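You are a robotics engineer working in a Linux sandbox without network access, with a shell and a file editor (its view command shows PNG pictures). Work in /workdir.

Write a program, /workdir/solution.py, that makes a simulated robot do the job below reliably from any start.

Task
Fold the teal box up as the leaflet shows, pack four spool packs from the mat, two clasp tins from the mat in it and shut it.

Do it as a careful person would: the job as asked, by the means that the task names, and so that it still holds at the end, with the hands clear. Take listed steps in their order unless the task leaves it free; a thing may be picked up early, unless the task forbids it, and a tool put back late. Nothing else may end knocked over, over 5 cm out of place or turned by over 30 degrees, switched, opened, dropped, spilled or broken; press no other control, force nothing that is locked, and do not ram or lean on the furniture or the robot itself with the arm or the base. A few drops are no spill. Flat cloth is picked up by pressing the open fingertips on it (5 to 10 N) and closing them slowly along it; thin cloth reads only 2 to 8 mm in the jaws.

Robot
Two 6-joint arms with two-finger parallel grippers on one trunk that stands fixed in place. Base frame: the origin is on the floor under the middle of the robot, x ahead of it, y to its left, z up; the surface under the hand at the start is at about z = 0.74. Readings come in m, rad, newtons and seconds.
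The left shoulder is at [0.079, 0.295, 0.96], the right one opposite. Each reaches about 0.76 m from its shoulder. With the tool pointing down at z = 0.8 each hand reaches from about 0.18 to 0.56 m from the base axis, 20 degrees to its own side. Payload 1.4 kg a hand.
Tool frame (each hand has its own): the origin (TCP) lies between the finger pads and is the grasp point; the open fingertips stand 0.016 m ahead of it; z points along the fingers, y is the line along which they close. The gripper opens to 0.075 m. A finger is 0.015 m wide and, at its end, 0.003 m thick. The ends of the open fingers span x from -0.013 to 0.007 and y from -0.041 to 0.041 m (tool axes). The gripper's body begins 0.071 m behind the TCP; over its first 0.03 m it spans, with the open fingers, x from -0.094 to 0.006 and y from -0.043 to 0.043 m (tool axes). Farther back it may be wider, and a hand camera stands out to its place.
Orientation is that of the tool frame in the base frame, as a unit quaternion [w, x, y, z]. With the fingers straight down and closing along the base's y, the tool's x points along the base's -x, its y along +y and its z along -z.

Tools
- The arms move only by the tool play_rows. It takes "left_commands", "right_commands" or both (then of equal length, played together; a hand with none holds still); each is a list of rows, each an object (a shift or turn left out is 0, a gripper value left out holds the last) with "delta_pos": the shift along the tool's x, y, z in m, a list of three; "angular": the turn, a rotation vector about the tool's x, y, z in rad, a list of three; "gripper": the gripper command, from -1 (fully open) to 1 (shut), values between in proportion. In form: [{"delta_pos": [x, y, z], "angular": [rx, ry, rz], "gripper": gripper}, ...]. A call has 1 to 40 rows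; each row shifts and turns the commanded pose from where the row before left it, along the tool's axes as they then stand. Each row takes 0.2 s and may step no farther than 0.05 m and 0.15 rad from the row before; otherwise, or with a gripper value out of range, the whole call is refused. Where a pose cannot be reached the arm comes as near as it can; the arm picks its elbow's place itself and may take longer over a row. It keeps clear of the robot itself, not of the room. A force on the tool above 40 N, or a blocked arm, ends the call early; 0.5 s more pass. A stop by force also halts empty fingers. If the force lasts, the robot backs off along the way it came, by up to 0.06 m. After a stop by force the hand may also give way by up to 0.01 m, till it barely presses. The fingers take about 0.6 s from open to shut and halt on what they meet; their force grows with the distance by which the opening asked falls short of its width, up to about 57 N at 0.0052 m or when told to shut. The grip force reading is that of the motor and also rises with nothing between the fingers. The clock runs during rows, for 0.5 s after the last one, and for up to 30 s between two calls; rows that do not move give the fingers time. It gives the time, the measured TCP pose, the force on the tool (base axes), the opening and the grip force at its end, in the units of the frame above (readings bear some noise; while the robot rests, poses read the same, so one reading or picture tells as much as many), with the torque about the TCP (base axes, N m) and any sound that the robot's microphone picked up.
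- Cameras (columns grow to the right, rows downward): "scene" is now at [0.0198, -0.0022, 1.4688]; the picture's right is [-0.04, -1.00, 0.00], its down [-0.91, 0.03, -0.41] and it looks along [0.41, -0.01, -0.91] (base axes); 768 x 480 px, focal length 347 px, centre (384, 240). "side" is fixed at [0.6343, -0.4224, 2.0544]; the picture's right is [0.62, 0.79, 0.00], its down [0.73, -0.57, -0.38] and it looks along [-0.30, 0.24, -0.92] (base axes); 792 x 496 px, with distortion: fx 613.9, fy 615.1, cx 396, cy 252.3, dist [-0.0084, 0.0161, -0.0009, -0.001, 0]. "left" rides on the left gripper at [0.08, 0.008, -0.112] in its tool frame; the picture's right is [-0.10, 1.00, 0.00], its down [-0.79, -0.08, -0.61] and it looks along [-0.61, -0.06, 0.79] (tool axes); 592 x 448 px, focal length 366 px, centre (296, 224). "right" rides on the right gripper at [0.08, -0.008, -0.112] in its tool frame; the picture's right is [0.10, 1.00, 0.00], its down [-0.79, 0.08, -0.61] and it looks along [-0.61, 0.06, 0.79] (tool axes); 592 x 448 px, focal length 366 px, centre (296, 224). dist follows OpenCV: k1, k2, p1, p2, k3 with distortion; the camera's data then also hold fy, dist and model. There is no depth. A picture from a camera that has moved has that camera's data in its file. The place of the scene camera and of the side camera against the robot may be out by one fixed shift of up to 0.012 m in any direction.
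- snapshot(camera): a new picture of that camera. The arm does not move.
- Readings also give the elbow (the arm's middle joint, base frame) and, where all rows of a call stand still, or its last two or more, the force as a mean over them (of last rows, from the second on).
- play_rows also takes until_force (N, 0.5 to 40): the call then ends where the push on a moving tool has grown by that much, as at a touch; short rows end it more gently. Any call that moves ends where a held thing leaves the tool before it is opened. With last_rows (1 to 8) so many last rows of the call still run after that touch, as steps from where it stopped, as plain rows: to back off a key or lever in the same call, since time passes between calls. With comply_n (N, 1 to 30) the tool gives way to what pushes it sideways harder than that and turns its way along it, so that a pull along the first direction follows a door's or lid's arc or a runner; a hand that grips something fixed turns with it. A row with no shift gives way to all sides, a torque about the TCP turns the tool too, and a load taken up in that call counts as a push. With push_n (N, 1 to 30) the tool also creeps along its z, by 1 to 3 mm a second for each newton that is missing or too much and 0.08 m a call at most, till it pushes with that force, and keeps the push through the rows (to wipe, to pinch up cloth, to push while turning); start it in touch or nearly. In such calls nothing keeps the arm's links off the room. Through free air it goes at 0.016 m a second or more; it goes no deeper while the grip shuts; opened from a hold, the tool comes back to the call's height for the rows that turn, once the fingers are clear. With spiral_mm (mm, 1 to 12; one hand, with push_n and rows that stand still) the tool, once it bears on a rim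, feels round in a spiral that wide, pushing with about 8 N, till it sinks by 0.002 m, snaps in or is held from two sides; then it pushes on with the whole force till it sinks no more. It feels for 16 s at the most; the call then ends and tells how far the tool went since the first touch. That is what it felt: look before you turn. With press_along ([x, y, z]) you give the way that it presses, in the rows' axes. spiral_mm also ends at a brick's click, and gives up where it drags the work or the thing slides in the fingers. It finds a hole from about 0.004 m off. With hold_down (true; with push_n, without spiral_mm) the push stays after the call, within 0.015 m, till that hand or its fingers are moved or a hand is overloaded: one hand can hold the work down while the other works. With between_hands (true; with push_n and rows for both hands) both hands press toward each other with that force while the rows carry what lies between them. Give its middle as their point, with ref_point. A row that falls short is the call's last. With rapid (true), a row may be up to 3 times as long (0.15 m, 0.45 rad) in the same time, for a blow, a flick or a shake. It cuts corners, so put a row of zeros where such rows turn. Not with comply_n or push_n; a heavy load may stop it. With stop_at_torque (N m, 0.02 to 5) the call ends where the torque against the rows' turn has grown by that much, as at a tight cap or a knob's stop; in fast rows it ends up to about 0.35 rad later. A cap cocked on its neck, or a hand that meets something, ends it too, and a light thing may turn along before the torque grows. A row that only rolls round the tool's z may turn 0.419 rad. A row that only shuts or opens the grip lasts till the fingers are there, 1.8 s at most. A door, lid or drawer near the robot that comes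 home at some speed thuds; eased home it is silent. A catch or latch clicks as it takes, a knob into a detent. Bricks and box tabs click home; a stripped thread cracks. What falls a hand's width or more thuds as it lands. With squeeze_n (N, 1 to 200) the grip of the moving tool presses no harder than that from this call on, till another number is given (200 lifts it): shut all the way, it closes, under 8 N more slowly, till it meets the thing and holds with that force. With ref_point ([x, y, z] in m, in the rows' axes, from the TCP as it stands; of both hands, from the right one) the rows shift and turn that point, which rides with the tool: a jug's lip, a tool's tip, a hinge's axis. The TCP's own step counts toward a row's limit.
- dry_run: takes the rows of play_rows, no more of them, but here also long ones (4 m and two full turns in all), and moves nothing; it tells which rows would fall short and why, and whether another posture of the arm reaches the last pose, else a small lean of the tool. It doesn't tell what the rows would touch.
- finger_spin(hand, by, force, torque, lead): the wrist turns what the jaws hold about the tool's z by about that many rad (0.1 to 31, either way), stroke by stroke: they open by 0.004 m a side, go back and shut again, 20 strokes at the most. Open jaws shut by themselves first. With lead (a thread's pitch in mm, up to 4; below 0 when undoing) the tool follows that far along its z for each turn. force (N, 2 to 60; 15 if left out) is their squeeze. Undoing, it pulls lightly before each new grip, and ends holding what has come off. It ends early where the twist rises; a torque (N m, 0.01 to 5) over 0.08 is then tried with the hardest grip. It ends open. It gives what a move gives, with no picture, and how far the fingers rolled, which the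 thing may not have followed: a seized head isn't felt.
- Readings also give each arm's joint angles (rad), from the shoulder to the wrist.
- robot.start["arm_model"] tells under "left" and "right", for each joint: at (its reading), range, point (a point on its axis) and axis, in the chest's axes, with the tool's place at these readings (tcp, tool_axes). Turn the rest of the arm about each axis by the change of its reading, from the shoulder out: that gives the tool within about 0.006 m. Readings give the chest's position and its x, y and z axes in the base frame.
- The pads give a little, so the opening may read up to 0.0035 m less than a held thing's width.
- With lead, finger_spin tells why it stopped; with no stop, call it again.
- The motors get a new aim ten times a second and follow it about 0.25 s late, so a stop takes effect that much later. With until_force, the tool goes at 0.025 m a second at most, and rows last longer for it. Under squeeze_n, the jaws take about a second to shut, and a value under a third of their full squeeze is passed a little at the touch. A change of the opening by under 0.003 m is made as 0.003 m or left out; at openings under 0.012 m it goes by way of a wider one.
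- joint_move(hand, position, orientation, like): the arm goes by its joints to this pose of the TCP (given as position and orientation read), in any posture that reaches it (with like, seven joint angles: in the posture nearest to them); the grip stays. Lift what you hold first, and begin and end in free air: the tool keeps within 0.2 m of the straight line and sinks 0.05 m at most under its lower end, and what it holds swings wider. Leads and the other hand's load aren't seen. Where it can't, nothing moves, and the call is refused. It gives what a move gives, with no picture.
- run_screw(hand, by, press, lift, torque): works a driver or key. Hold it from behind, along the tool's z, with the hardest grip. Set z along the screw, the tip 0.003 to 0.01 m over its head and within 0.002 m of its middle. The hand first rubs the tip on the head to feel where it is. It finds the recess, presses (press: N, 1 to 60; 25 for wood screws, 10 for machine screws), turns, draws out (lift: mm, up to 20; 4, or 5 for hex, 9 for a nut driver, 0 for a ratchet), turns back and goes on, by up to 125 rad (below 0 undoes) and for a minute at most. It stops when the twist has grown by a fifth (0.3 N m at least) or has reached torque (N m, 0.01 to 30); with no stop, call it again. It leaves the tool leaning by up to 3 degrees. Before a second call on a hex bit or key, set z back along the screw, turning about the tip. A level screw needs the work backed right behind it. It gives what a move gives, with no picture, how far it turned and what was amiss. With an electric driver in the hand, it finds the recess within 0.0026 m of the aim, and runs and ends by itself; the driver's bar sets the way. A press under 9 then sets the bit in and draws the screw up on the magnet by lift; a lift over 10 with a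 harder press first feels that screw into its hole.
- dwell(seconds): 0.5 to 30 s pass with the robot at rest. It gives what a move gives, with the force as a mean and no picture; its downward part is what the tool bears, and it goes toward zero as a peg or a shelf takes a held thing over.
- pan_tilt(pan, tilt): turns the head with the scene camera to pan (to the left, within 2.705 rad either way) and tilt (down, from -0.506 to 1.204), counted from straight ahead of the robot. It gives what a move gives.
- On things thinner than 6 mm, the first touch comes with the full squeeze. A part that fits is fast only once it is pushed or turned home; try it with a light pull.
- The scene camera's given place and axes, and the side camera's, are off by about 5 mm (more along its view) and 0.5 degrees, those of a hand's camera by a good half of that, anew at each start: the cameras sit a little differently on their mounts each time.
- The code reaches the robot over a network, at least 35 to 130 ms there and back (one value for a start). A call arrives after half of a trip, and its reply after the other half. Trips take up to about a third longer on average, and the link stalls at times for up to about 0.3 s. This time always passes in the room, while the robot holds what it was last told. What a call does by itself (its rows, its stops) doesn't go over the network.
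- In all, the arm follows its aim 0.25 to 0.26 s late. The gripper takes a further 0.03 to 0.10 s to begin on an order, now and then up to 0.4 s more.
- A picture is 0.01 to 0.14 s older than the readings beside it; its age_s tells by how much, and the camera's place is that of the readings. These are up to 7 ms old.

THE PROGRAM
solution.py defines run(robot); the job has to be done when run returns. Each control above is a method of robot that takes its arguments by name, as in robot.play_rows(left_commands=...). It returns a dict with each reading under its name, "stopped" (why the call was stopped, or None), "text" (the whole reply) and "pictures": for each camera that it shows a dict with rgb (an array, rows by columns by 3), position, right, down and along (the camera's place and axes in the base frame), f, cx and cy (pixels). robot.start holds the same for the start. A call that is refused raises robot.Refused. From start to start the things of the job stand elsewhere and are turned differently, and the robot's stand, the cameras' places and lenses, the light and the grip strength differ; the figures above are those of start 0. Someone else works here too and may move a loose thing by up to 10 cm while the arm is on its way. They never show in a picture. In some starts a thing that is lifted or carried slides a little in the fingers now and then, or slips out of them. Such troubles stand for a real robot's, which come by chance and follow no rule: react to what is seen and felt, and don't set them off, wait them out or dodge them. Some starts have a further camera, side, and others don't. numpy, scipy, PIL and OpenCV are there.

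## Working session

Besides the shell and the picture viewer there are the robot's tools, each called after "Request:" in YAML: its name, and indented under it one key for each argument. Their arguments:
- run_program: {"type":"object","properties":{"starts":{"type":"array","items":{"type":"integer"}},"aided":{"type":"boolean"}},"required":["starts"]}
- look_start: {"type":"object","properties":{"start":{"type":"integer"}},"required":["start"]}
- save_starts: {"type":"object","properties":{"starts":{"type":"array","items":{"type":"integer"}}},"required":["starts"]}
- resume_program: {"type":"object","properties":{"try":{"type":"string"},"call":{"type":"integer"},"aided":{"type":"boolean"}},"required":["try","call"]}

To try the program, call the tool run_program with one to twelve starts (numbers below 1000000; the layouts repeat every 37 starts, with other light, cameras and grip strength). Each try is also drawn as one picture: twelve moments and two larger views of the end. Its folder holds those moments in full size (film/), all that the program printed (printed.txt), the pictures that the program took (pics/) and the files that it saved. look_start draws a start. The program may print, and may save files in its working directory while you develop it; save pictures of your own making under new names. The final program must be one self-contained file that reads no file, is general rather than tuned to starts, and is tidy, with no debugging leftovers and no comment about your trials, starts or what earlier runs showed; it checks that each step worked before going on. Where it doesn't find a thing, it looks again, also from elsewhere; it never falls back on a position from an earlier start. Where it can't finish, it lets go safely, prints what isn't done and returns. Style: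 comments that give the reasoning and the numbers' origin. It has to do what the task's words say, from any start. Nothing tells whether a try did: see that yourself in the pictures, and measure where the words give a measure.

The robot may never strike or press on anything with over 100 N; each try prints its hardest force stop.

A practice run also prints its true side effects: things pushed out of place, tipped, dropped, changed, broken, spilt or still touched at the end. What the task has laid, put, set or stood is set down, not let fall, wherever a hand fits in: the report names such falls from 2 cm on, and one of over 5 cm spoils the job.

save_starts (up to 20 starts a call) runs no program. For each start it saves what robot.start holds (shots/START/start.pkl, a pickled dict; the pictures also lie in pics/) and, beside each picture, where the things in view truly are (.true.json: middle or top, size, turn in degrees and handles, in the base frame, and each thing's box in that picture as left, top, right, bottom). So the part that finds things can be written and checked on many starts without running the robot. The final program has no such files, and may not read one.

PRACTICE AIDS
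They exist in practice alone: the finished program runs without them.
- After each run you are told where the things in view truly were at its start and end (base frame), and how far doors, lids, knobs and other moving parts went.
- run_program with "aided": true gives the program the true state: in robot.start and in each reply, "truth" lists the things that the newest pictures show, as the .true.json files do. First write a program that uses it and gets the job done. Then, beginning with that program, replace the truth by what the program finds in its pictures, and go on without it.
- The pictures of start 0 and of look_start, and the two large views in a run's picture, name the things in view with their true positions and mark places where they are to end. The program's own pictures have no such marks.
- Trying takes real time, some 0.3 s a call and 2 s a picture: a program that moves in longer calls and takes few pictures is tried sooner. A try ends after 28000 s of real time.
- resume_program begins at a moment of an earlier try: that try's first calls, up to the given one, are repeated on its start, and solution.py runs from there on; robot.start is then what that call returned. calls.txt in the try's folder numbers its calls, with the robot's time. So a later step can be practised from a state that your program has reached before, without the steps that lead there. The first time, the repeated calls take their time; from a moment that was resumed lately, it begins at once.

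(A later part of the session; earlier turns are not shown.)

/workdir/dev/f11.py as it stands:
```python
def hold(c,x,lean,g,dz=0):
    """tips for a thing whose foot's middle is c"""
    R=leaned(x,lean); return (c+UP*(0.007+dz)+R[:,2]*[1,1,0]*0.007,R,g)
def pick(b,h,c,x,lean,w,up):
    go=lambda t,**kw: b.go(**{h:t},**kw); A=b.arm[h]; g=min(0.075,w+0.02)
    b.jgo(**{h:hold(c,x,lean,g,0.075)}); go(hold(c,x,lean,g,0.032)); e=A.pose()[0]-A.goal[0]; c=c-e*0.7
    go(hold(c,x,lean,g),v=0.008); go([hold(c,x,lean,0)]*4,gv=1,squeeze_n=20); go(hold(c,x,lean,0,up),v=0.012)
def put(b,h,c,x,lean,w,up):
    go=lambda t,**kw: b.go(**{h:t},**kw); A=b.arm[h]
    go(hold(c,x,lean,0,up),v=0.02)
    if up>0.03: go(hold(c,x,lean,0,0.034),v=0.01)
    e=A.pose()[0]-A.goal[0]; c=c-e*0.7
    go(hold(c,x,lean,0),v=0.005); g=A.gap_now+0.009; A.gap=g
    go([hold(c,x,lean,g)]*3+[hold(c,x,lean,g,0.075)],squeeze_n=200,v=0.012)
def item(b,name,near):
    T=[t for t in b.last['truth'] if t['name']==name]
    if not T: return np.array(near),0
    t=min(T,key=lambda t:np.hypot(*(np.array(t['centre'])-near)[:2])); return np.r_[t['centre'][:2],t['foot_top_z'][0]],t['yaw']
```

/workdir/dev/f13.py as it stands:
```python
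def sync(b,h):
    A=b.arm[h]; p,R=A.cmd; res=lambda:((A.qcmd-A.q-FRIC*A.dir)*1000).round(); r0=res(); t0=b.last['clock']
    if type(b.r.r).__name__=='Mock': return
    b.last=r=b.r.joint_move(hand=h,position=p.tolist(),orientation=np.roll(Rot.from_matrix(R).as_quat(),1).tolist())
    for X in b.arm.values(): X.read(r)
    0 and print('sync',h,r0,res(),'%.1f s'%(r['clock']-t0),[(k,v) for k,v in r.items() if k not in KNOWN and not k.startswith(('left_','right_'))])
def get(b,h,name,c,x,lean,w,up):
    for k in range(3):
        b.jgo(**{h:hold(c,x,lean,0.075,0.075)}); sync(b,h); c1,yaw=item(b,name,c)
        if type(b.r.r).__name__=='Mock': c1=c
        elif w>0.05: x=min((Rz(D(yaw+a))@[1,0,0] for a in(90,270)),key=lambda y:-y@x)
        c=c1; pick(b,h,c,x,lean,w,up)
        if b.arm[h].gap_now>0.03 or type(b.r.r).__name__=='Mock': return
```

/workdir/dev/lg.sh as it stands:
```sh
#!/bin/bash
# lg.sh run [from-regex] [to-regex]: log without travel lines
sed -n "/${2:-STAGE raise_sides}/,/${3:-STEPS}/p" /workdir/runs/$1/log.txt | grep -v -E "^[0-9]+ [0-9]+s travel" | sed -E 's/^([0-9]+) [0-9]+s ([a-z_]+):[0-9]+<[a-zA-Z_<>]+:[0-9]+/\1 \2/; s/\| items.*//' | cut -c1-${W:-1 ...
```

```bash
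cd /workdir && W=230 dev/lg.sh 102_start9 "^332 LOOK" "^481 LOOK" | sed -E 's/fW=[0-9]+ nW=[0-9]+ ffe=[0-9]+ nfe=[0-9]+ fbe=[0-9]+ nbe=[0-9]+//' | cut -c1-170
```

```text
332 LOOK [402 -268 15]  wt=3 | err [2 -0 0] nbe=2 wt=2 iw=-2 
STEP wall top m=2.24 s=1.15 r-1,20/l-1,0 wt=28
338 land R(-21 166 9) e(-1 2 -0) g75.0/0 F(1 -0 4) [398 -261 15]  wt=2
339 land R(-19 164 5) e(1 1 7) g74.8/0 F(-2 0 25) [398 -261 15]  wt=2
340 prise lag69/21 R(-17 168 6) e(3 3 8) g62.7/10 F(-1 1 22) [398 -258 15]  wt=2
341 prise lag65/20 R(-18 166 15) e(2 -0 6) g60.5/7 F(1 5 19) [398 -258 15]  wt=14 iw=12
342 stroke L(53 199 16) e(1 1 1) g21.8/0 F(-3 6 5) [398 -258 15]  wt=14 iw=12
343 stroke L(54 177 22) e(2 2 -3) g22.0/2 F(1 3 -10) [398 -258 15]  wt=14 iw=12
344 stroke lag60/14 L(54 170 35) e(2 -3 5) g22.0/2 F(1 3 -9) lag63/20 R(-20 168 16) e(-0 2 6) g66.9/0 F(4 3 17) [398 -258 15]  wt=28 iw=14
345 stroke lag64/15 L(54 152 52) e(2 -6 4) g22.0/2 F(-0 4 -8) [398 -259 15]  wt=60 iw=12
346 stroke L(52 242 99) e(-0 0 -0) g21.8/0 F(4 -5 -4) [398 -259 15]  wt=25
347 stroke R(-22 173 72) e(-2 -1 -1) g72.6/0 F(-0 -1 -5) [398 -259 15]  wt=25
352 LOOK [402 -266 15]  FW=-4 wt=31 iw=-4 | err [2 -0 -0] fW=2 nW=-2 FW=-4 wt=6 iw=-3 
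STEP front wall m=1.36 s=0.85 l-1,8/r-1,12 FW=52 wt=56 iw=5
356 brace R(-86 -35 11) e(-1 0 0) g72.6/0 F(0 -1 3) [398 -259 15]  wt=25
357 brace R(-85 -34 7) e(-1 1 6) g72.6/0 F(-4 0 20) [398 -259 15]  wt=25
358 brace R(-76 -34 6) e(-3 1 6) g50.2/9 F(-6 0 20) [396 -260 15]  wt=25
361    ! stopped in row 10 (left hand): the force on the tool passed its limit at 40 N (the readings are from after the stop); the commanded pose is now the measured one 
361 stroke L(-20 198 11) e(0 0 0) g21.6/0 F(-1 1 2) [397 -262 15]  wt=20 iw=-2
PRINT front wall: stopped in row 10 (left hand): the force on the tool passed its limit at 40 N (the readings are from after the stop); the commanded pose is now the meas
362 back_off L(-19 189 24) e(1 -9 13) g51.7/0 F(0 2 2) [399 -265 14]  wt=26
363 back_off L(-25 225 46) e(-0 -2 -2) g51.7/0 F(1 -4 -5) [399 -265 14]  wt=26
364 back_off L(-28 234 102) e(-2 -1 -2) g51.7/0 F(-1 -0 -6) [399 -265 14]  wt=26
365 back_off R(-84 -38 7) e(-8 1 2) g74.8/0 F(-2 0 2) [403 -264 14]  wt=26
366 back_off R(-75 -46 57) e(-2 0 2) g75.0/0 F(-0 2 -4) [403 -264 14]  wt=26
367 back_off R(-74 -48 116) e(-1 -1 1) g75.0/0 F(0 -0 -5) [403 -264 14]  wt=26
372 LOOK [407 -271 15]  FW=-3 wt=34 iw=-6 | err [2 -1 1] nfe=-2 nbe=2 FW=-3 wt=8 iw=-6 
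STEP carry m=3.61 s=1.15 r+1,0 [433 -265 0] 
376 carry R(-97 1 33) e(-0 1 -1) g2.4/28 F(-1 -1 4) [403 -264 14]  wt=26
377 carry R(-69 25 33) e(-3 1 -1) g2.4/28 F(-6 -0 1) [427 -257 0]  wt=26
378 carry R(-68 25 81) e(-2 1 -0) g31.2/0 F(-1 0 -4) [427 -258 0]  wt=26
381 LOOK [432 -265 0]  FW=-3 wt=32 iw=-5 | err [3 0 0] nbe=2 FW=-3 wt=6 iw=-5 
STEP front wall m=2.32 s=1.15 l-1,20/r-1,24 FW=52 wt=56 iw=5
385 brace R(-85 -34 11) e(-0 1 0) g74.6/0 F(1 -2 4) [427 -258 0]  wt=26
386 brace R(-88 -34 9) e(-3 1 7) g74.4/0 F(-3 -0 21) [427 -258 0]  wt=26
387 brace R(-76 -33 8) e(-2 2 7) g49.3/6 F(-6 -1 22) [426 -258 0]  wt=26
390 stroke L(-21 183 11) e(-1 8 -5) g21.8/0 F(-4 7 6) [427 -260 -1]  wt=33 iw=2
391 stroke L(-15 140 82) e(5 -15 21) g22.0/0 F(0 3 -6) [427 -260 -1]  FW=24 wt=49 iw=5
392 stroke L(-18 169 47) e(2 37 -33) g2.2/52 F(-5 14 1) [427 -260 -1]  FW=6 wt=45 iw=2
393    ! stopped in row 5 (left hand): the held thing left the tool; the commanded pose is now the measured one None
394 stroke L(-29 69 119) e(-9 -26 26) g0.0/41 F(-7 7 2) R(-74 -43 7) e(-0 -8 7) g48.8/5 F(-1 -2 21) [430 -268 -1]  FW=10 wt=30
395 stroke L(-36 69 62) e(-16 10 -28) g0.0/40 F(-6 9 3) [430 -268 -1]  FW=10 wt=30
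396 stroke L(-32 53 65) e(-12 4 -17) g0.0/40 F(-6 9 3) [430 -268 -1]  FW=10 wt=30
397 stroke L(-34 55 39) e(-14 12 -29) g0.0/40 F(-5 9 3) [430 -268 -1]  FW=10 wt=30
398 stroke L(-31 49 35) e(-11 8 -19) g0.0/40 F(-6 9 5) [430 -268 -1]  FW=10 wt=30
399 stroke L(-26 47 35) e(-6 4 -11) g0.0/40 F(0 0 7) [430 -268 -1]  FW=10 wt=30
400 stroke L(-26 46 35) e(-6 4 -11) g0.0/40 F(0 0 6) [430 -268 -1]  FW=10 wt=30
401 stroke L(-20 155 116) e(-0 1 -2) g0.0/40 F(6 -6 -4) [430 -268 -1]  FW=10 wt=30
402 unbrace R(-88 -85 99) e(-1 -2 2) g75.0/0 F(-1 2 -4) [432 -268 -1]  FW=10 wt=30
407 LOOK [436 -275 -1]  FW=7 wt=34 iw=-2 | err [2 -0 -0] FW=-3 wt=4 iw=-2 
STEP front wall m=2.28 s=1.15 l-1,20/r-1,24 FW=52 wt=56 iw=5
411 brace R(-85 -34 11) e(-0 1 0) g75.0/0 F(0 -1 3) [432 -268 -1]  FW=10 wt=30
412 brace R(-87 -33 8) e(-3 2 7) g74.8/0 F(-4 -0 22) [432 -268 -1]  FW=10 wt=30
413 brace R(-75 -34 8) e(-1 1 7) g49.9/8 F(-5 -0 21) [431 -268 -1]  FW=10 wt=30
416 stroke L(-20 171 31) e(0 3 -2) g22.0/0 F(-6 6 2) [431 -268 -1]  FW=16 wt=33 iw=2
417 stroke L(-12 138 87) e(8 -13 24) g22.0/0 F(0 2 -6) [431 -268 -1]  FW=29 wt=46 iw=5
418 stroke L(-17 144 70) e(3 15 -11) g8.6/8 F(-6 12 5) [431 -268 -1]  FW=22 wt=52 iw=6
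419    ! stopped in row 4 (left hand): the held thing left the tool; the commanded pose is now the measured one None
420 stroke L(-34 81 90) e(-14 -11 -1) g0.0/40 F(-6 8 2) R(-76 -34 7) e(-2 1 7) g49.1/3 F(-3 -1 20) [431 -268 -1]  FW=11 wt=30
421 stroke L(-33 63 65) e(-13 7 -22) g0.0/41 F(-8 9 2) [431 -268 -1]  FW=11 wt=30
422 stroke L(-33 53 65) e(-13 3 -16) g0.0/41 F(-6 8 3) [431 -268 -1]  FW=11 wt=30
423 stroke L(-34 53 39) e(-14 10 -28) g0.0/41 F(-6 8 3) [431 -268 -1]  FW=11 wt=30
424 stroke L(-33 51 30) e(-13 10 -24) g0.0/41 F(-5 6 5) [431 -268 -1]  FW=11 wt=30
425 stroke L(-28 49 31) e(-8 6 -15) g0.0/40 F(-0 -0 6) [431 -268 -1]  FW=11 wt=30
426 stroke L(-28 49 31) e(-8 6 -15) g0.0/41 F(0 0 6) [431 -268 -1]  FW=11 wt=30
427 stroke L(-21 155 115) e(-1 1 -3) g0.0/41 F(6 -6 -3) [431 -268 -1]  FW=11 wt=30
428 unbrace R(-90 -83 96) e(-1 1 -1) g74.8/0 F(-2 3 -4) [433 -268 -1]  FW=11 wt=30
433 LOOK [437 -275 -1]  FW=8 wt=38 iw=-6 | err [2 -0 -0] fW=2 nbe=2 FW=-3 wt=8 iw=-5 
STEP front wall m=2.29 s=0.85 l-1,20/r-1,24 FW=52 wt=56 iw=5
437 brace R(-84 -34 11) e(0 1 -0) g74.8/0 F(0 -1 4) [433 -268 -1]  FW=11 wt=30
438 brace R(-87 -34 9) e(-2 1 7) g74.6/0 F(-1 -1 20) [433 -268 -1]  FW=11 wt=30
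439 brace R(-76 -33 7) e(-2 2 7) g49.5/7 F(-5 -0 22) [431 -268 -1]  FW=11 wt=30
442 stroke L(-20 170 32) e(0 3 -1) g22.0/0 F(-4 6 4) [431 -268 -1]  FW=16 wt=34 iw=2
443 stroke L(-14 137 85) e(6 -15 21) g22.0/1 F(0 3 -6) [431 -268 -1]  FW=29 wt=47 iw=5
444    ! stopped in row 7 (right hand): the force on the tool passed its limit at 40 N (the readings are from after the stop); the commanded pose is now the measured one 
444 stroke L(-18 165 50) e(0 0 0) g2.2/53 F(-0 0 0) [433 -274 -1]  FW=12 wt=36
PRINT front wall: stopped in row 7 (right hand): the force on the tool passed its limit at 40 N (the readings are from after the stop); the commanded pose is now the meas
445 back_off L(-17 164 51) e(1 -1 1) g31.7/0 F(-2 0 -1) [433 -274 -1]  FW=13 wt=31
446 back_off L(-33 187 91) e(-1 -3 3) g31.7/0 F(5 -6 -4) [433 -274 -1]  FW=13 wt=31
447 back_off L(-36 194 150) e(-0 -2 5) g31.7/0 F(-1 -2 -5) [433 -274 -1]  FW=13 wt=31
448 back_off R(-82 -37 9) e(-7 1 2) g74.8/0 F(-1 -0 2) [437 -274 -1]  FW=13 wt=31
449 back_off R(-76 -51 53) e(-3 2 -0) g75.0/0 F(-1 1 -4) [437 -274 -1]  FW=13 wt=31
450 back_off R(-73 -55 111) e(-1 2 -1) g75.0/0 F(1 2 -4) [437 -274 -1]  FW=13 wt=31
455 LOOK [442 -281 -1]  FW=10 wt=36 iw=-2 | err [3 0 -0] FW=-3 wt=6 iw=-2 
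STEP front wall m=2.21 s=0.85 l-1,20/r-1,24 FW=52 wt=56 iw=5
459 brace R(-84 -34 11) e(0 1 0) g75.0/0 F(1 -1 3) [437 -274 -1]  FW=13 wt=31
460 brace R(-87 -33 9) e(-3 2 7) g74.8/0 F(-2 -1 21) [437 -274 -1]  FW=13 wt=31
461 brace R(-76 -33 8) e(-2 2 7) g49.5/6 F(-6 -1 22) [436 -274 -1]  FW=13 wt=31
464 stroke L(-20 169 35) e(-0 4 -3) g21.8/0 F(-6 7 3) [436 -274 -1]  FW=18 wt=34 iw=2
465 stroke L(-13 136 85) e(7 -14 21) g21.8/0 F(1 2 -6) [436 -274 -1]  FW=29 wt=48 iw=5
466 stroke L(-19 157 56) e(1 30 -25) g5.1/34 F(-8 17 6) [436 -275 -1]  FW=10 wt=53 iw=4
467    ! stopped in row 5 (left hand): the held thing left the tool; the commanded pose is now the measured one None
468 stroke L(-34 70 102) e(-14 -20 11) g0.0/0 F(-7 9 3) R(-75 -37 8) e(-1 -2 8) g49.5/4 F(-4 -1 20) [437 -277 -2]  FW=12 wt=30
469 stroke L(-35 63 63) e(-15 8 -23) g0.0/0 F(-7 10 2) [437 -277 -2]  FW=12 wt=30
470 stroke L(-35 50 67) e(-15 1 -15) g0.0/0 F(-6 7 3) [437 -277 -2]  FW=12 wt=30
471 stroke L(-37 54 38) e(-17 11 -30) g0.0/0 F(-8 9 3) [437 -277 -2]  FW=12 wt=30
472 stroke L(-33 50 33) e(-13 9 -21) g0.0/0 F(-6 8 5) [437 -277 -2]  FW=12 wt=30
473 stroke L(-31 48 32) e(-11 6 -14) g0.0/0 F(-1 1 7) [437 -277 -2]  FW=12 wt=30
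474 stroke L(-29 48 33) e(-9 6 -13) g0.0/0 F(-1 1 7) [437 -277 -2]  FW=12 wt=30
475 stroke L(-19 155 115) e(1 0 -2) g0.0/0 F(7 -6 -4) [437 -277 -2]  FW=12 wt=30
476 unbrace R(-90 -85 97) e(-2 -1 0) g75.0/0 F(-3 1 -3) [439 -277 -2]  FW=12 wt=30
481 LOOK [443 -284 -1]  FW=10 wt=31 iw=2 | err [2 0 0] FW=-3 iw=3 
```

```bash
cd /workdir && cat src/p1*.py
```

```text
# ----------------------------------------------------------------------- arms

# Link lengths and ranges are those of robot.start["arm_model"]. Its third joint is
# locked; the other six are counted so that both arms have the same formulas.
SHOULDER = {'left': np.array([0.06, 0.3, 0.96]), 'right': np.array([0.06, -0.3, 0.96])}
UPPER_ARM, FOREARM, WRIST = 0.264, np.array([0.245, 0, 0.06]), 0.074
TCP_FROM_WRIST = np.array([0.044, 0, 0.1663])  # in tool axes
Q_LOW = np.array([-2.58, -1.535, -1.535, -1.535, -1.535, -2.059])
Q_HIGH = np.array([2.58, 2.059, 1.483, 1.535, 1.535, 2.059])
ELBOW_LIMIT = -0.92  # straighter than this, small offsets throw the hand about
TIP = 0.016  # the fingers' ends stand this far ahead of the TCP
WIDE = 0.075  # the jaws' full opening
# Out of the head camera's view of the table, high above everything on it.
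PARKED = {'left': np.array([0.7, 0.1, 0, 1.4, 0, 0]), 'right': np.array([-0.9, 0.1, 0, 1.4, 0, 0])}

# How the joints answer, identified from commanded against read angles and from hand
# pictures: each is a spring (N m/rad) that stops short by a friction band (rad), which
# grows with its load. Unseen by the motors, the links sag and flex (rad/N m) and have play.
STIFFNESS = np.array([80, 80, 80, 10, 10, 10.])
BAND, BAND_PER_LOAD, DROOP = np.array([0.007, 0.007, 0.006, 0.018, 0.0165, 0.014]), 0.0022, 0.0005
SAG = np.array([0, 0.0015, 0.0005, 0.009, 0.009, 0])
FLEX = np.array([0, 0, 0.001, 0.008, 0.010, 0.010])
PLAY = np.array([0.003, 0.0005, 0, 0.001, 0.001, 0])
LINK_WEIGHTS = np.array([1.2, 0.9, 0.45, 0.4, 0.7]) * 9.8

# The hand cameras' nominal mounts in the tool frame, as the task gives them.
LENS_AXES = {'left': spin([-0.4966, -0.5472, 1.6017]), 'right': spin([-0.5334, -0.4836, 1.4156])}
LENS_PLACE = {'left': np.array([0.08, 0.0078, -0.1115]), 'right': np.array([0.08, -0.0078, -0.1115])}


def forward(side, q):
    """TCP, tool axes, and each joint's place and axis, for one posture or an array of them."""
    def swung(a, b, angle):
        c, s = np.cos(angle)[..., None], np.sin(angle)[..., None]
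        return a * c + b * s, b * c - a * s

    out, across = swung(X, Y, q[..., 0])
    (z2, _), (z3, x3), (z4, x4) = (swung(UP, out, q[..., 1:k].sum(axis=-1)) for k in (2, 3, 4))
    x5, y5 = swung(x4, across, q[..., 4])
    y6, z6 = swung(y5, z4, q[..., 5])
    R, none = np.stack([-z6, y6, x5], axis=-1), np.zeros_like(out)
    joints = np.stack([none + SHOULDER[side], out * 0.02, z2 * UPPER_ARM, x3 * FOREARM[0] + z3 * FOREARM[2],
                       x4 * WRIST, none], axis=-2).cumsum(axis=-2)
    axes = np.stack([none + UP, across, across, across, z4, x5], axis=-2)
    return joints[..., 5, :] + R @ TCP_FROM_WRIST, R, joints, axes


def jacobian(side, q, ahead=0):
    """Of a point that far ahead of the TCP."""
    p, R, joints, axes = forward(side, q)
    levers = (p + R[..., 2] * ahead)[..., None, :] - joints
    return np.concatenate([cross(axes.T, levers.T), axes.T]).T.swapaxes(-1, -2)


def strain(side, q, push):
    """How far beyond a posture the command has to lie for the joints' springs to give a push at the
    fingertips, and what share that is of the lag allowed: at 0.11 m or 0.35 rad an arm counts as blocked."""
    windup = (push[..., None, :] @ jacobian(side, q, TIP))[..., 0, :] * (1 / STIFFNESS + FLEX)
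    lag = (jacobian(side, q) @ windup[..., None]).reshape(*q.shape[:-1], 2, 3)
    share = (np.linalg.norm(lag, axis=-1) / (0.088, 0.29)).max(axis=-1)
    return windup / np.maximum(share, 1)[..., None], share


def inverse(side, p, R):
    """Joint angles (elbow up) for any array of TCP poses; NaN where out of reach."""
    w = p - R @ TCP_FROM_WRIST - SHOULDER[side]
    q1 = np.arctan2(w[..., 1], w[..., 0])
    c, s = np.cos(q1), np.sin(q1)
    (yx, yy, yz), (zx, zy, zz) = ((c * R[..., 0, k] + s * R[..., 1, k], c * R[..., 1, k] - s * R[..., 0, k],
                                   R[..., 2, k]) for k in (1, 2))
    q5 = np.arcsin(np.clip(zy, -1, 1))
    pitch = (np.arctan2(-zz, zx) + np.pi / 2) % (2 * np.pi) - np.pi / 2
    c, s = np.cos(pitch), np.sin(pitch)
    q6 = np.arctan2(s * yx + c * yz, np.cos(q5) * yy - np.sin(q5) * (c * yx - s * yz))
    out, up = np.hypot(w[..., 0], w[..., 1]) - 0.02 - WRIST * c, w[..., 2] + WRIST * s
    span = np.hypot(out, up)
    cosine = (UPPER_ARM ** 2 + span ** 2 - FOREARM @ FOREARM) / (2 * UPPER_ARM * span)
    q2 = np.arctan2(out, up) - np.arccos(np.where(abs(cosine) <= 1, cosine, np.nan))
    fore = np.arctan2(UPPER_ARM * np.cos(q2) - up, out - UPPER_ARM * np.sin(q2)) + np.arctan2(FOREARM[2], FOREARM[0])
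    return np.stack([q1, q2, fore - q2, pitch - fore, q5, q6], axis=-1)


def joint_slack(q):
    """How far the nearest joint is from its limit; -1 where out of reach."""
    slack = np.minimum(np.minimum(q - Q_LOW, Q_HIGH - q).min(axis=-1), q[..., 2] - ELBOW_LIMIT)
    return np.nan_to_num(slack, nan=-1)


def gravity(side, q):
    """Torque of the arm's own weight on each joint."""
    _, R, joints, axes = forward(side, q)
    middles = np.vstack([(joints[1:4] + joints[2:5]) / 2, joints[4], joints[4] + R[:, 2] * 0.07])
    torques = np.zeros(6)
    for j in range(1, 6):
        moment = LINK_WEIGHTS[j - 1:] @ (middles[j - 1:] - joints[j])
        torques[j] = axes[j, 1] * moment[0] - axes[j, 0] * moment[1]
    return torques


def hand_balls(gap):
    """Balls (x, y, z from the fingertips, radius) that fill the hand, by the task's measures."""
    balls = [(x, s * (gap / 2 + 0.002 + 0.01 * k), -0.004 - 0.083 * k, 0.004 + 0.008 * k)
             for s in (-1, 1) for k in np.linspace(0, 1, 5) for x in (0.003, -0.003 - 0.04 * k, -0.009 - 0.075 * k)]
    balls += [(x, y, z, 0.018) for x in (-0.078, -0.044, -0.01) for y in (-0.035, 0, 0.035) for z in (-0.104, -0.135)]
    return np.array(balls + [(0.08, 0, -0.13, 0.024), (0.04, 0, -0.135, 0.014), (-0.044, 0, -0.18, 0.045)])


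def arm_balls(side, q):
    """Balls (centres, radii) round hand and forearm, sized to where dry_run keeps the arms apart."""
    p, R, joints, axes = forward(side, q)
    rods = [(p + R @ a, p + R @ b, r) for a, b, r in (
        ((0, 0, 0), (-0.03, 0, -0.07), 0.008), ((-0.044, -0.04, -0.136), (-0.044, 0.04, -0.136), 0.015),
        ((-0.072, 0, -0.09), (-0.016, 0, -0.09), 0.018), ((-0.044, 0, -0.11), -TCP_FROM_WRIST, 0.025),
        ((0.08, 0, -0.115), (0, 0, -0.13), 0.012))]
    rods += [(joints[3], joints[4], 0.041), (joints[2], joints[3], 0.047), (joints[3], joints[3], 0.053),
             (joints[4] - axes[4] * 0.009, joints[4] + axes[4] * 0.065, 0.034)]
    return np.vstack([np.linspace(a, b, 7) for a, b, _ in rods]), np.repeat([r for *_, r in rods], 7)


def apart(one, other):
    """Room between two sets of balls."""
    return (cdist(one[0], other[0]) - one[1][:, None] - other[1]).min()


class Arm:
    """One arm: where its fingertips truly are, and the rows that bring them to an aim."""

    def __init__(self, side, reply):
        self.side = side
        # Found by calibration: joint offsets, a shift of the hand, turn and shift of its camera.
        self.errors = np.zeros(15)
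        self.read(reply)
        self.gap = self.opening
        self.settle()

    def read(self, reply):
        side = self.side
        a, s = reply[side + '_joint angles'], 1 if side == 'right' else -1
        q = np.array([s * a[0], a[1], a[3] - np.pi / 2, a[4], s * (np.pi / 2 - a[5]), s * a[6]])
        self.reading = (np.array(reply[side + '_position']),
                        Rotation.from_quat(np.roll(reply[side + '_orientation'], -1)).as_matrix())
        self.q, self.opening, self.grip = q, reply[side + '_finger_gap'], reply[side + '_gripper_force']

    def settle(self):
        """At the start and after a stop, the commanded pose is the measured one."""
        self.commanded = self.reading
        self.q_wanted, self.q_sent = self.q.copy(), self.q.copy()
        self.heading, self.push = np.zeros(6), NO_PUSH
        self.goal = self.pose()

    def true_angles(self, q, errors=None):
        errors = self.errors if errors is None else errors
        q = q + errors[:6] + SAG * gravity(self.side, q)
        J = jacobian(self.side, q)
        return q + J.T @ np.linalg.solve(J @ J.T + np.eye(6) * 1e-4, wrench(errors[6:9]))

    def tips_at(self, q, errors=None):
        p, R = forward(self.side, self.true_angles(q, errors))[:2]
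        return Aim(p + R[:, 2] * TIP, R)

    def links(self):
        """The read angles less what play and flex take: the links trail the motors."""
        lag = self.q_sent - self.q
        return self.q - PLAY * np.tanh(lag / 0.005) - FLEX * STIFFNESS * lag

    def pose(self):
        return self.tips_at(self.links())._replace(gap=self.opening)

    def lens_at(self, q, errors=None):
        """Place and axes of the hand camera."""
        errors = self.errors if errors is None else errors
        p, R = self.tips_at(q, errors)[:2]
        return (p + R @ (LENS_PLACE[self.side] + errors[12:] - UP * TIP),
                R @ LENS_AXES[self.side] @ spin(errors[9:12]))

    def rough(self, p, R):
        """Joint angles for arrays of fingertip poses, good enough for planning."""
        return inverse(self.side, p - self.errors[6:9] - R[..., 2] * TIP, R) - self.errors[:6] - SAG * 0.5

    def solve(self, aim):
        q = self.rough(aim.p, aim.R)
        if joint_slack(q) < -0.1:
            raise Setback(f'the {self.side} hand cannot reach {aim.p.round(3)}')
        for _ in range(2):
            p, R = self.tips_at(q)[:2]
            miss = wrench(aim.p - p, rotvec(aim.R @ R.T))
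            q = q + np.linalg.solve(jacobian(self.side, q + self.errors[:6], TIP), miss)
        return np.clip(q, Q_LOW, Q_HIGH)

    def row(self, q, gap, push):
        """The next row: the wanted angles, plus the friction band, plus the springs' wind-up."""
        side = self.side
        windup = strain(side, self.true_angles(q), push)[0] if push.any() else np.zeros(6)
        self.heading = np.clip(self.heading + (q - self.q_wanted) / 0.003, -1, 1)
        self.q_wanted, self.gap, self.push = q, gap, push
        weight = gravity(side, q)
        band = (BAND + BAND_PER_LOAD * abs(weight - windup * STIFFNESS)) * (1 + FLEX * STIFFNESS) + PLAY
        self.q_sent = np.clip(q + band * self.heading - DROOP * weight + windup, Q_LOW, Q_HIGH)
        (p0, R0), (p, R) = self.commanded, forward(side, self.q_sent)[:2]
        shift, twist = R0.T @ (p - p0), rotvec(R0.T @ R)
        excess = max(1, np.linalg.norm(shift) / 0.0495, np.linalg.norm(twist) / 0.148)  # a row's limits
        shift, twist = (shift / excess).round(4), (twist / excess).round(4)
        self.commanded = (p0 + R0 @ shift, R0 @ spin(twist))
        return {'delta_pos': shift.tolist(), 'angular': twist.tolist(),
                'gripper': float(np.clip(1 - 2 * gap / WIDE, -1, 1))}

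    def steps(self, aims, speed, turning, closing):
        """Straight lines through the aims, as one (angles, opening, push) a row."""
        last, steps = self.goal._replace(gap=self.gap, push=self.push), []
        for aim in aims:
            aim = aim._replace(gap=last.gap if aim.gap is None else aim.gap)
            twist = rotvec(last.R.T @ aim.R)
            rows = max(np.linalg.norm(aim.p - last.p) / speed, np.linalg.norm(twist) / turning,
                       abs(aim.gap - last.gap) / closing, np.linalg.norm((aim.push - last.push)[:3]) / 3, 1)
            for k in np.linspace(0, 1, int(np.ceil(rows - 1e-6)) + 1)[1:]:
                q = self.solve(Aim(last.p + (aim.p - last.p) * k, last.R @ spin(twist * k)))
                steps.append((q, last.gap + (aim.gap - last.gap) * k, last.push + (aim.push - last.push) * k))
            last = aim
        return steps + steps[-1:], last


class Rig:
    """Both arms and the calls that move them."""

    def __init__(self, robot):
        self.robot, self.heard = robot, ''
        self.arms = {side: Arm(side, robot.start) for side in SIDES}

    def take(self, reply):
        for arm in self.arms.values():
            arm.read(reply)
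        self.heard += str(reply.get('heard') or '')

    def play(self, steps, carrying=False, **options):
        """Play each arm's steps together; the shorter list holds its last one."""
        done, count, lost = 0, max(map(len, steps.values())), 0
        while done < count:
            rows = {side + '_commands': [self.arms[side].row(*own[min(k, len(own) - 1)])
                                         for k in range(done, min(count, done + 40))] for side, own in steps.items()}
            reply = self.robot.play_rows(**rows, **options)
            self.take(reply)
            stopped = str(reply['stopped'] or '')
            if 'held thing' in stopped and lost < 3 and not carrying:
                # Card that gives way in the jaws is reported like a lost thing, and the stop
                # takes the push off both hands: wind them up again and go on from that row.
                for side, arm in self.arms.items():
                    arm.commanded = arm.reading
                    steps.setdefault(side, [(arm.q_wanted, arm.gap, arm.push)])
                done = min(count - 1, done + next((int(w) for w in stopped.split() if w.isdigit()), 1))
                count, lost = max(count, done + 3), lost + 1
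                continue
            if stopped:
                for arm in self.arms.values():
                    arm.settle()
                raise Setback(stopped)
            short = [key for key in reply if 'out of reach' in key]
            if short:
                for side, arm in self.arms.items():
                    arm.settle()
                    self.sync(side)
                raise Setback(f'{short[0]}: {reply[short[0]]}')
            done += 40

    def go(self, aims, speed=0.015, turning=0.09, closing=0.006, **options):
        """Take each named hand straight through its aims; the rates are per row (0.2 s)."""
        plans = {side: self.arms[side].steps(own, speed, turning, closing) for side, own in aims.items()}
        for side, (_, last) in plans.items():
            self.arms[side].goal = last
        self.play({side: steps for side, (steps, _) in plans.items()}, **options)

    def swing(self, routes, gap=None):
        """Take each named arm by its joints through a list of postures."""
        steps = {}
        for side, route in routes.items():
            arm = self.arms[side]
            last, steps[side] = arm.q_wanted, []
            for q in route:
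                move = np.linalg.norm((jacobian(side, (q + last) / 2) @ (q - last)).reshape(2, 3), axis=1)
                count = int(max(move[0] / 0.025, move[1] / 0.09, abs(q - last).max() / 0.12)) + 2
                steps[side] += [(between, arm.gap if gap is None else gap, NO_PUSH)
                                for between in np.linspace(last, q, count + 1)[1:]]
                last = q
            steps[side].append(steps[side][-1])
            arm.goal = arm.tips_at(last)
        self.play(steps)

    def sync(self, side):
        """Rows are relative, so small errors add up; a joint move sets the command outright."""
        p, R = self.arms[side].commanded
        quaternion = np.roll(Rotation.from_matrix(R).as_quat(), 1)
        try:
            self.take(self.robot.joint_move(hand=side, position=p.tolist(), orientation=quaternion.tolist()))
        except self.robot.Refused:
            pass  # the command stays as the rows left it
```

```bash
cd /workdir && wc -l dev/f*.py && grep -n "^def " dev/f10.py dev/f11.py dev/f12.py dev/f13.py dev/f14.py; ls runs | tail -30 | tr '\n' ' '
```

```text
   26 dev/f1.py
   31 dev/f10.py
   18 dev/f11.py
   29 dev/f12.py
   13 dev/f13.py
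   18 dev/f14.py
   52 dev/f2.py
   68 dev/f3.py
   89 dev/f4.py
  138 dev/f5.py
  107 dev/f6.py
   52 dev/f7.py
   88 dev/f8.py
   55 dev/f9.py
  784 total
dev/f10.py:1:def erect(b,h,C,th0,top,first=False,hold=3,keep=False):
dev/f10.py:14:def chain(bw,l): return HZ+0.0535*cs(bw)+0.163*cs(bw+l)
dev/f10.py:15:def lidup(b,B,u=-0.02,skip=0):
dev/f11.py:1:def hold(c,x,lean,g,dz=0):
dev/f11.py:4:def pick(b,h,c,x,lean,w,up):
dev/f11.py:8:def put(b,h,c,x,lean,w,up):
dev/f11.py:15:def item(b,name,near):
dev/f12.py:1:def sweep(b,B,a0,lean=22):
dev/f12.py:14:def shut(b,B,K,u=0,lean=15):
dev/f13.py:1:def sync(b,h):
dev/f13.py:7:def get(b,h,name,c,x,lean,w,up):
dev/f14.py:1:def shut(b,B,K,u=0,lean=15):
092_start9 093_start9 094_start9 095_start20 095_start26 095_start3 095_start9 096_start9 097_start0 097_start13 097_start16 097_start23 097_start26 097_start29 097_start7 097_start9 098_start0 098_start13 098_start26 098_start9 099_start0 099_start13 099_start4 099_start9 100_start0 101_start0 102_start0 102_start13 102_start4 102_start9 
```

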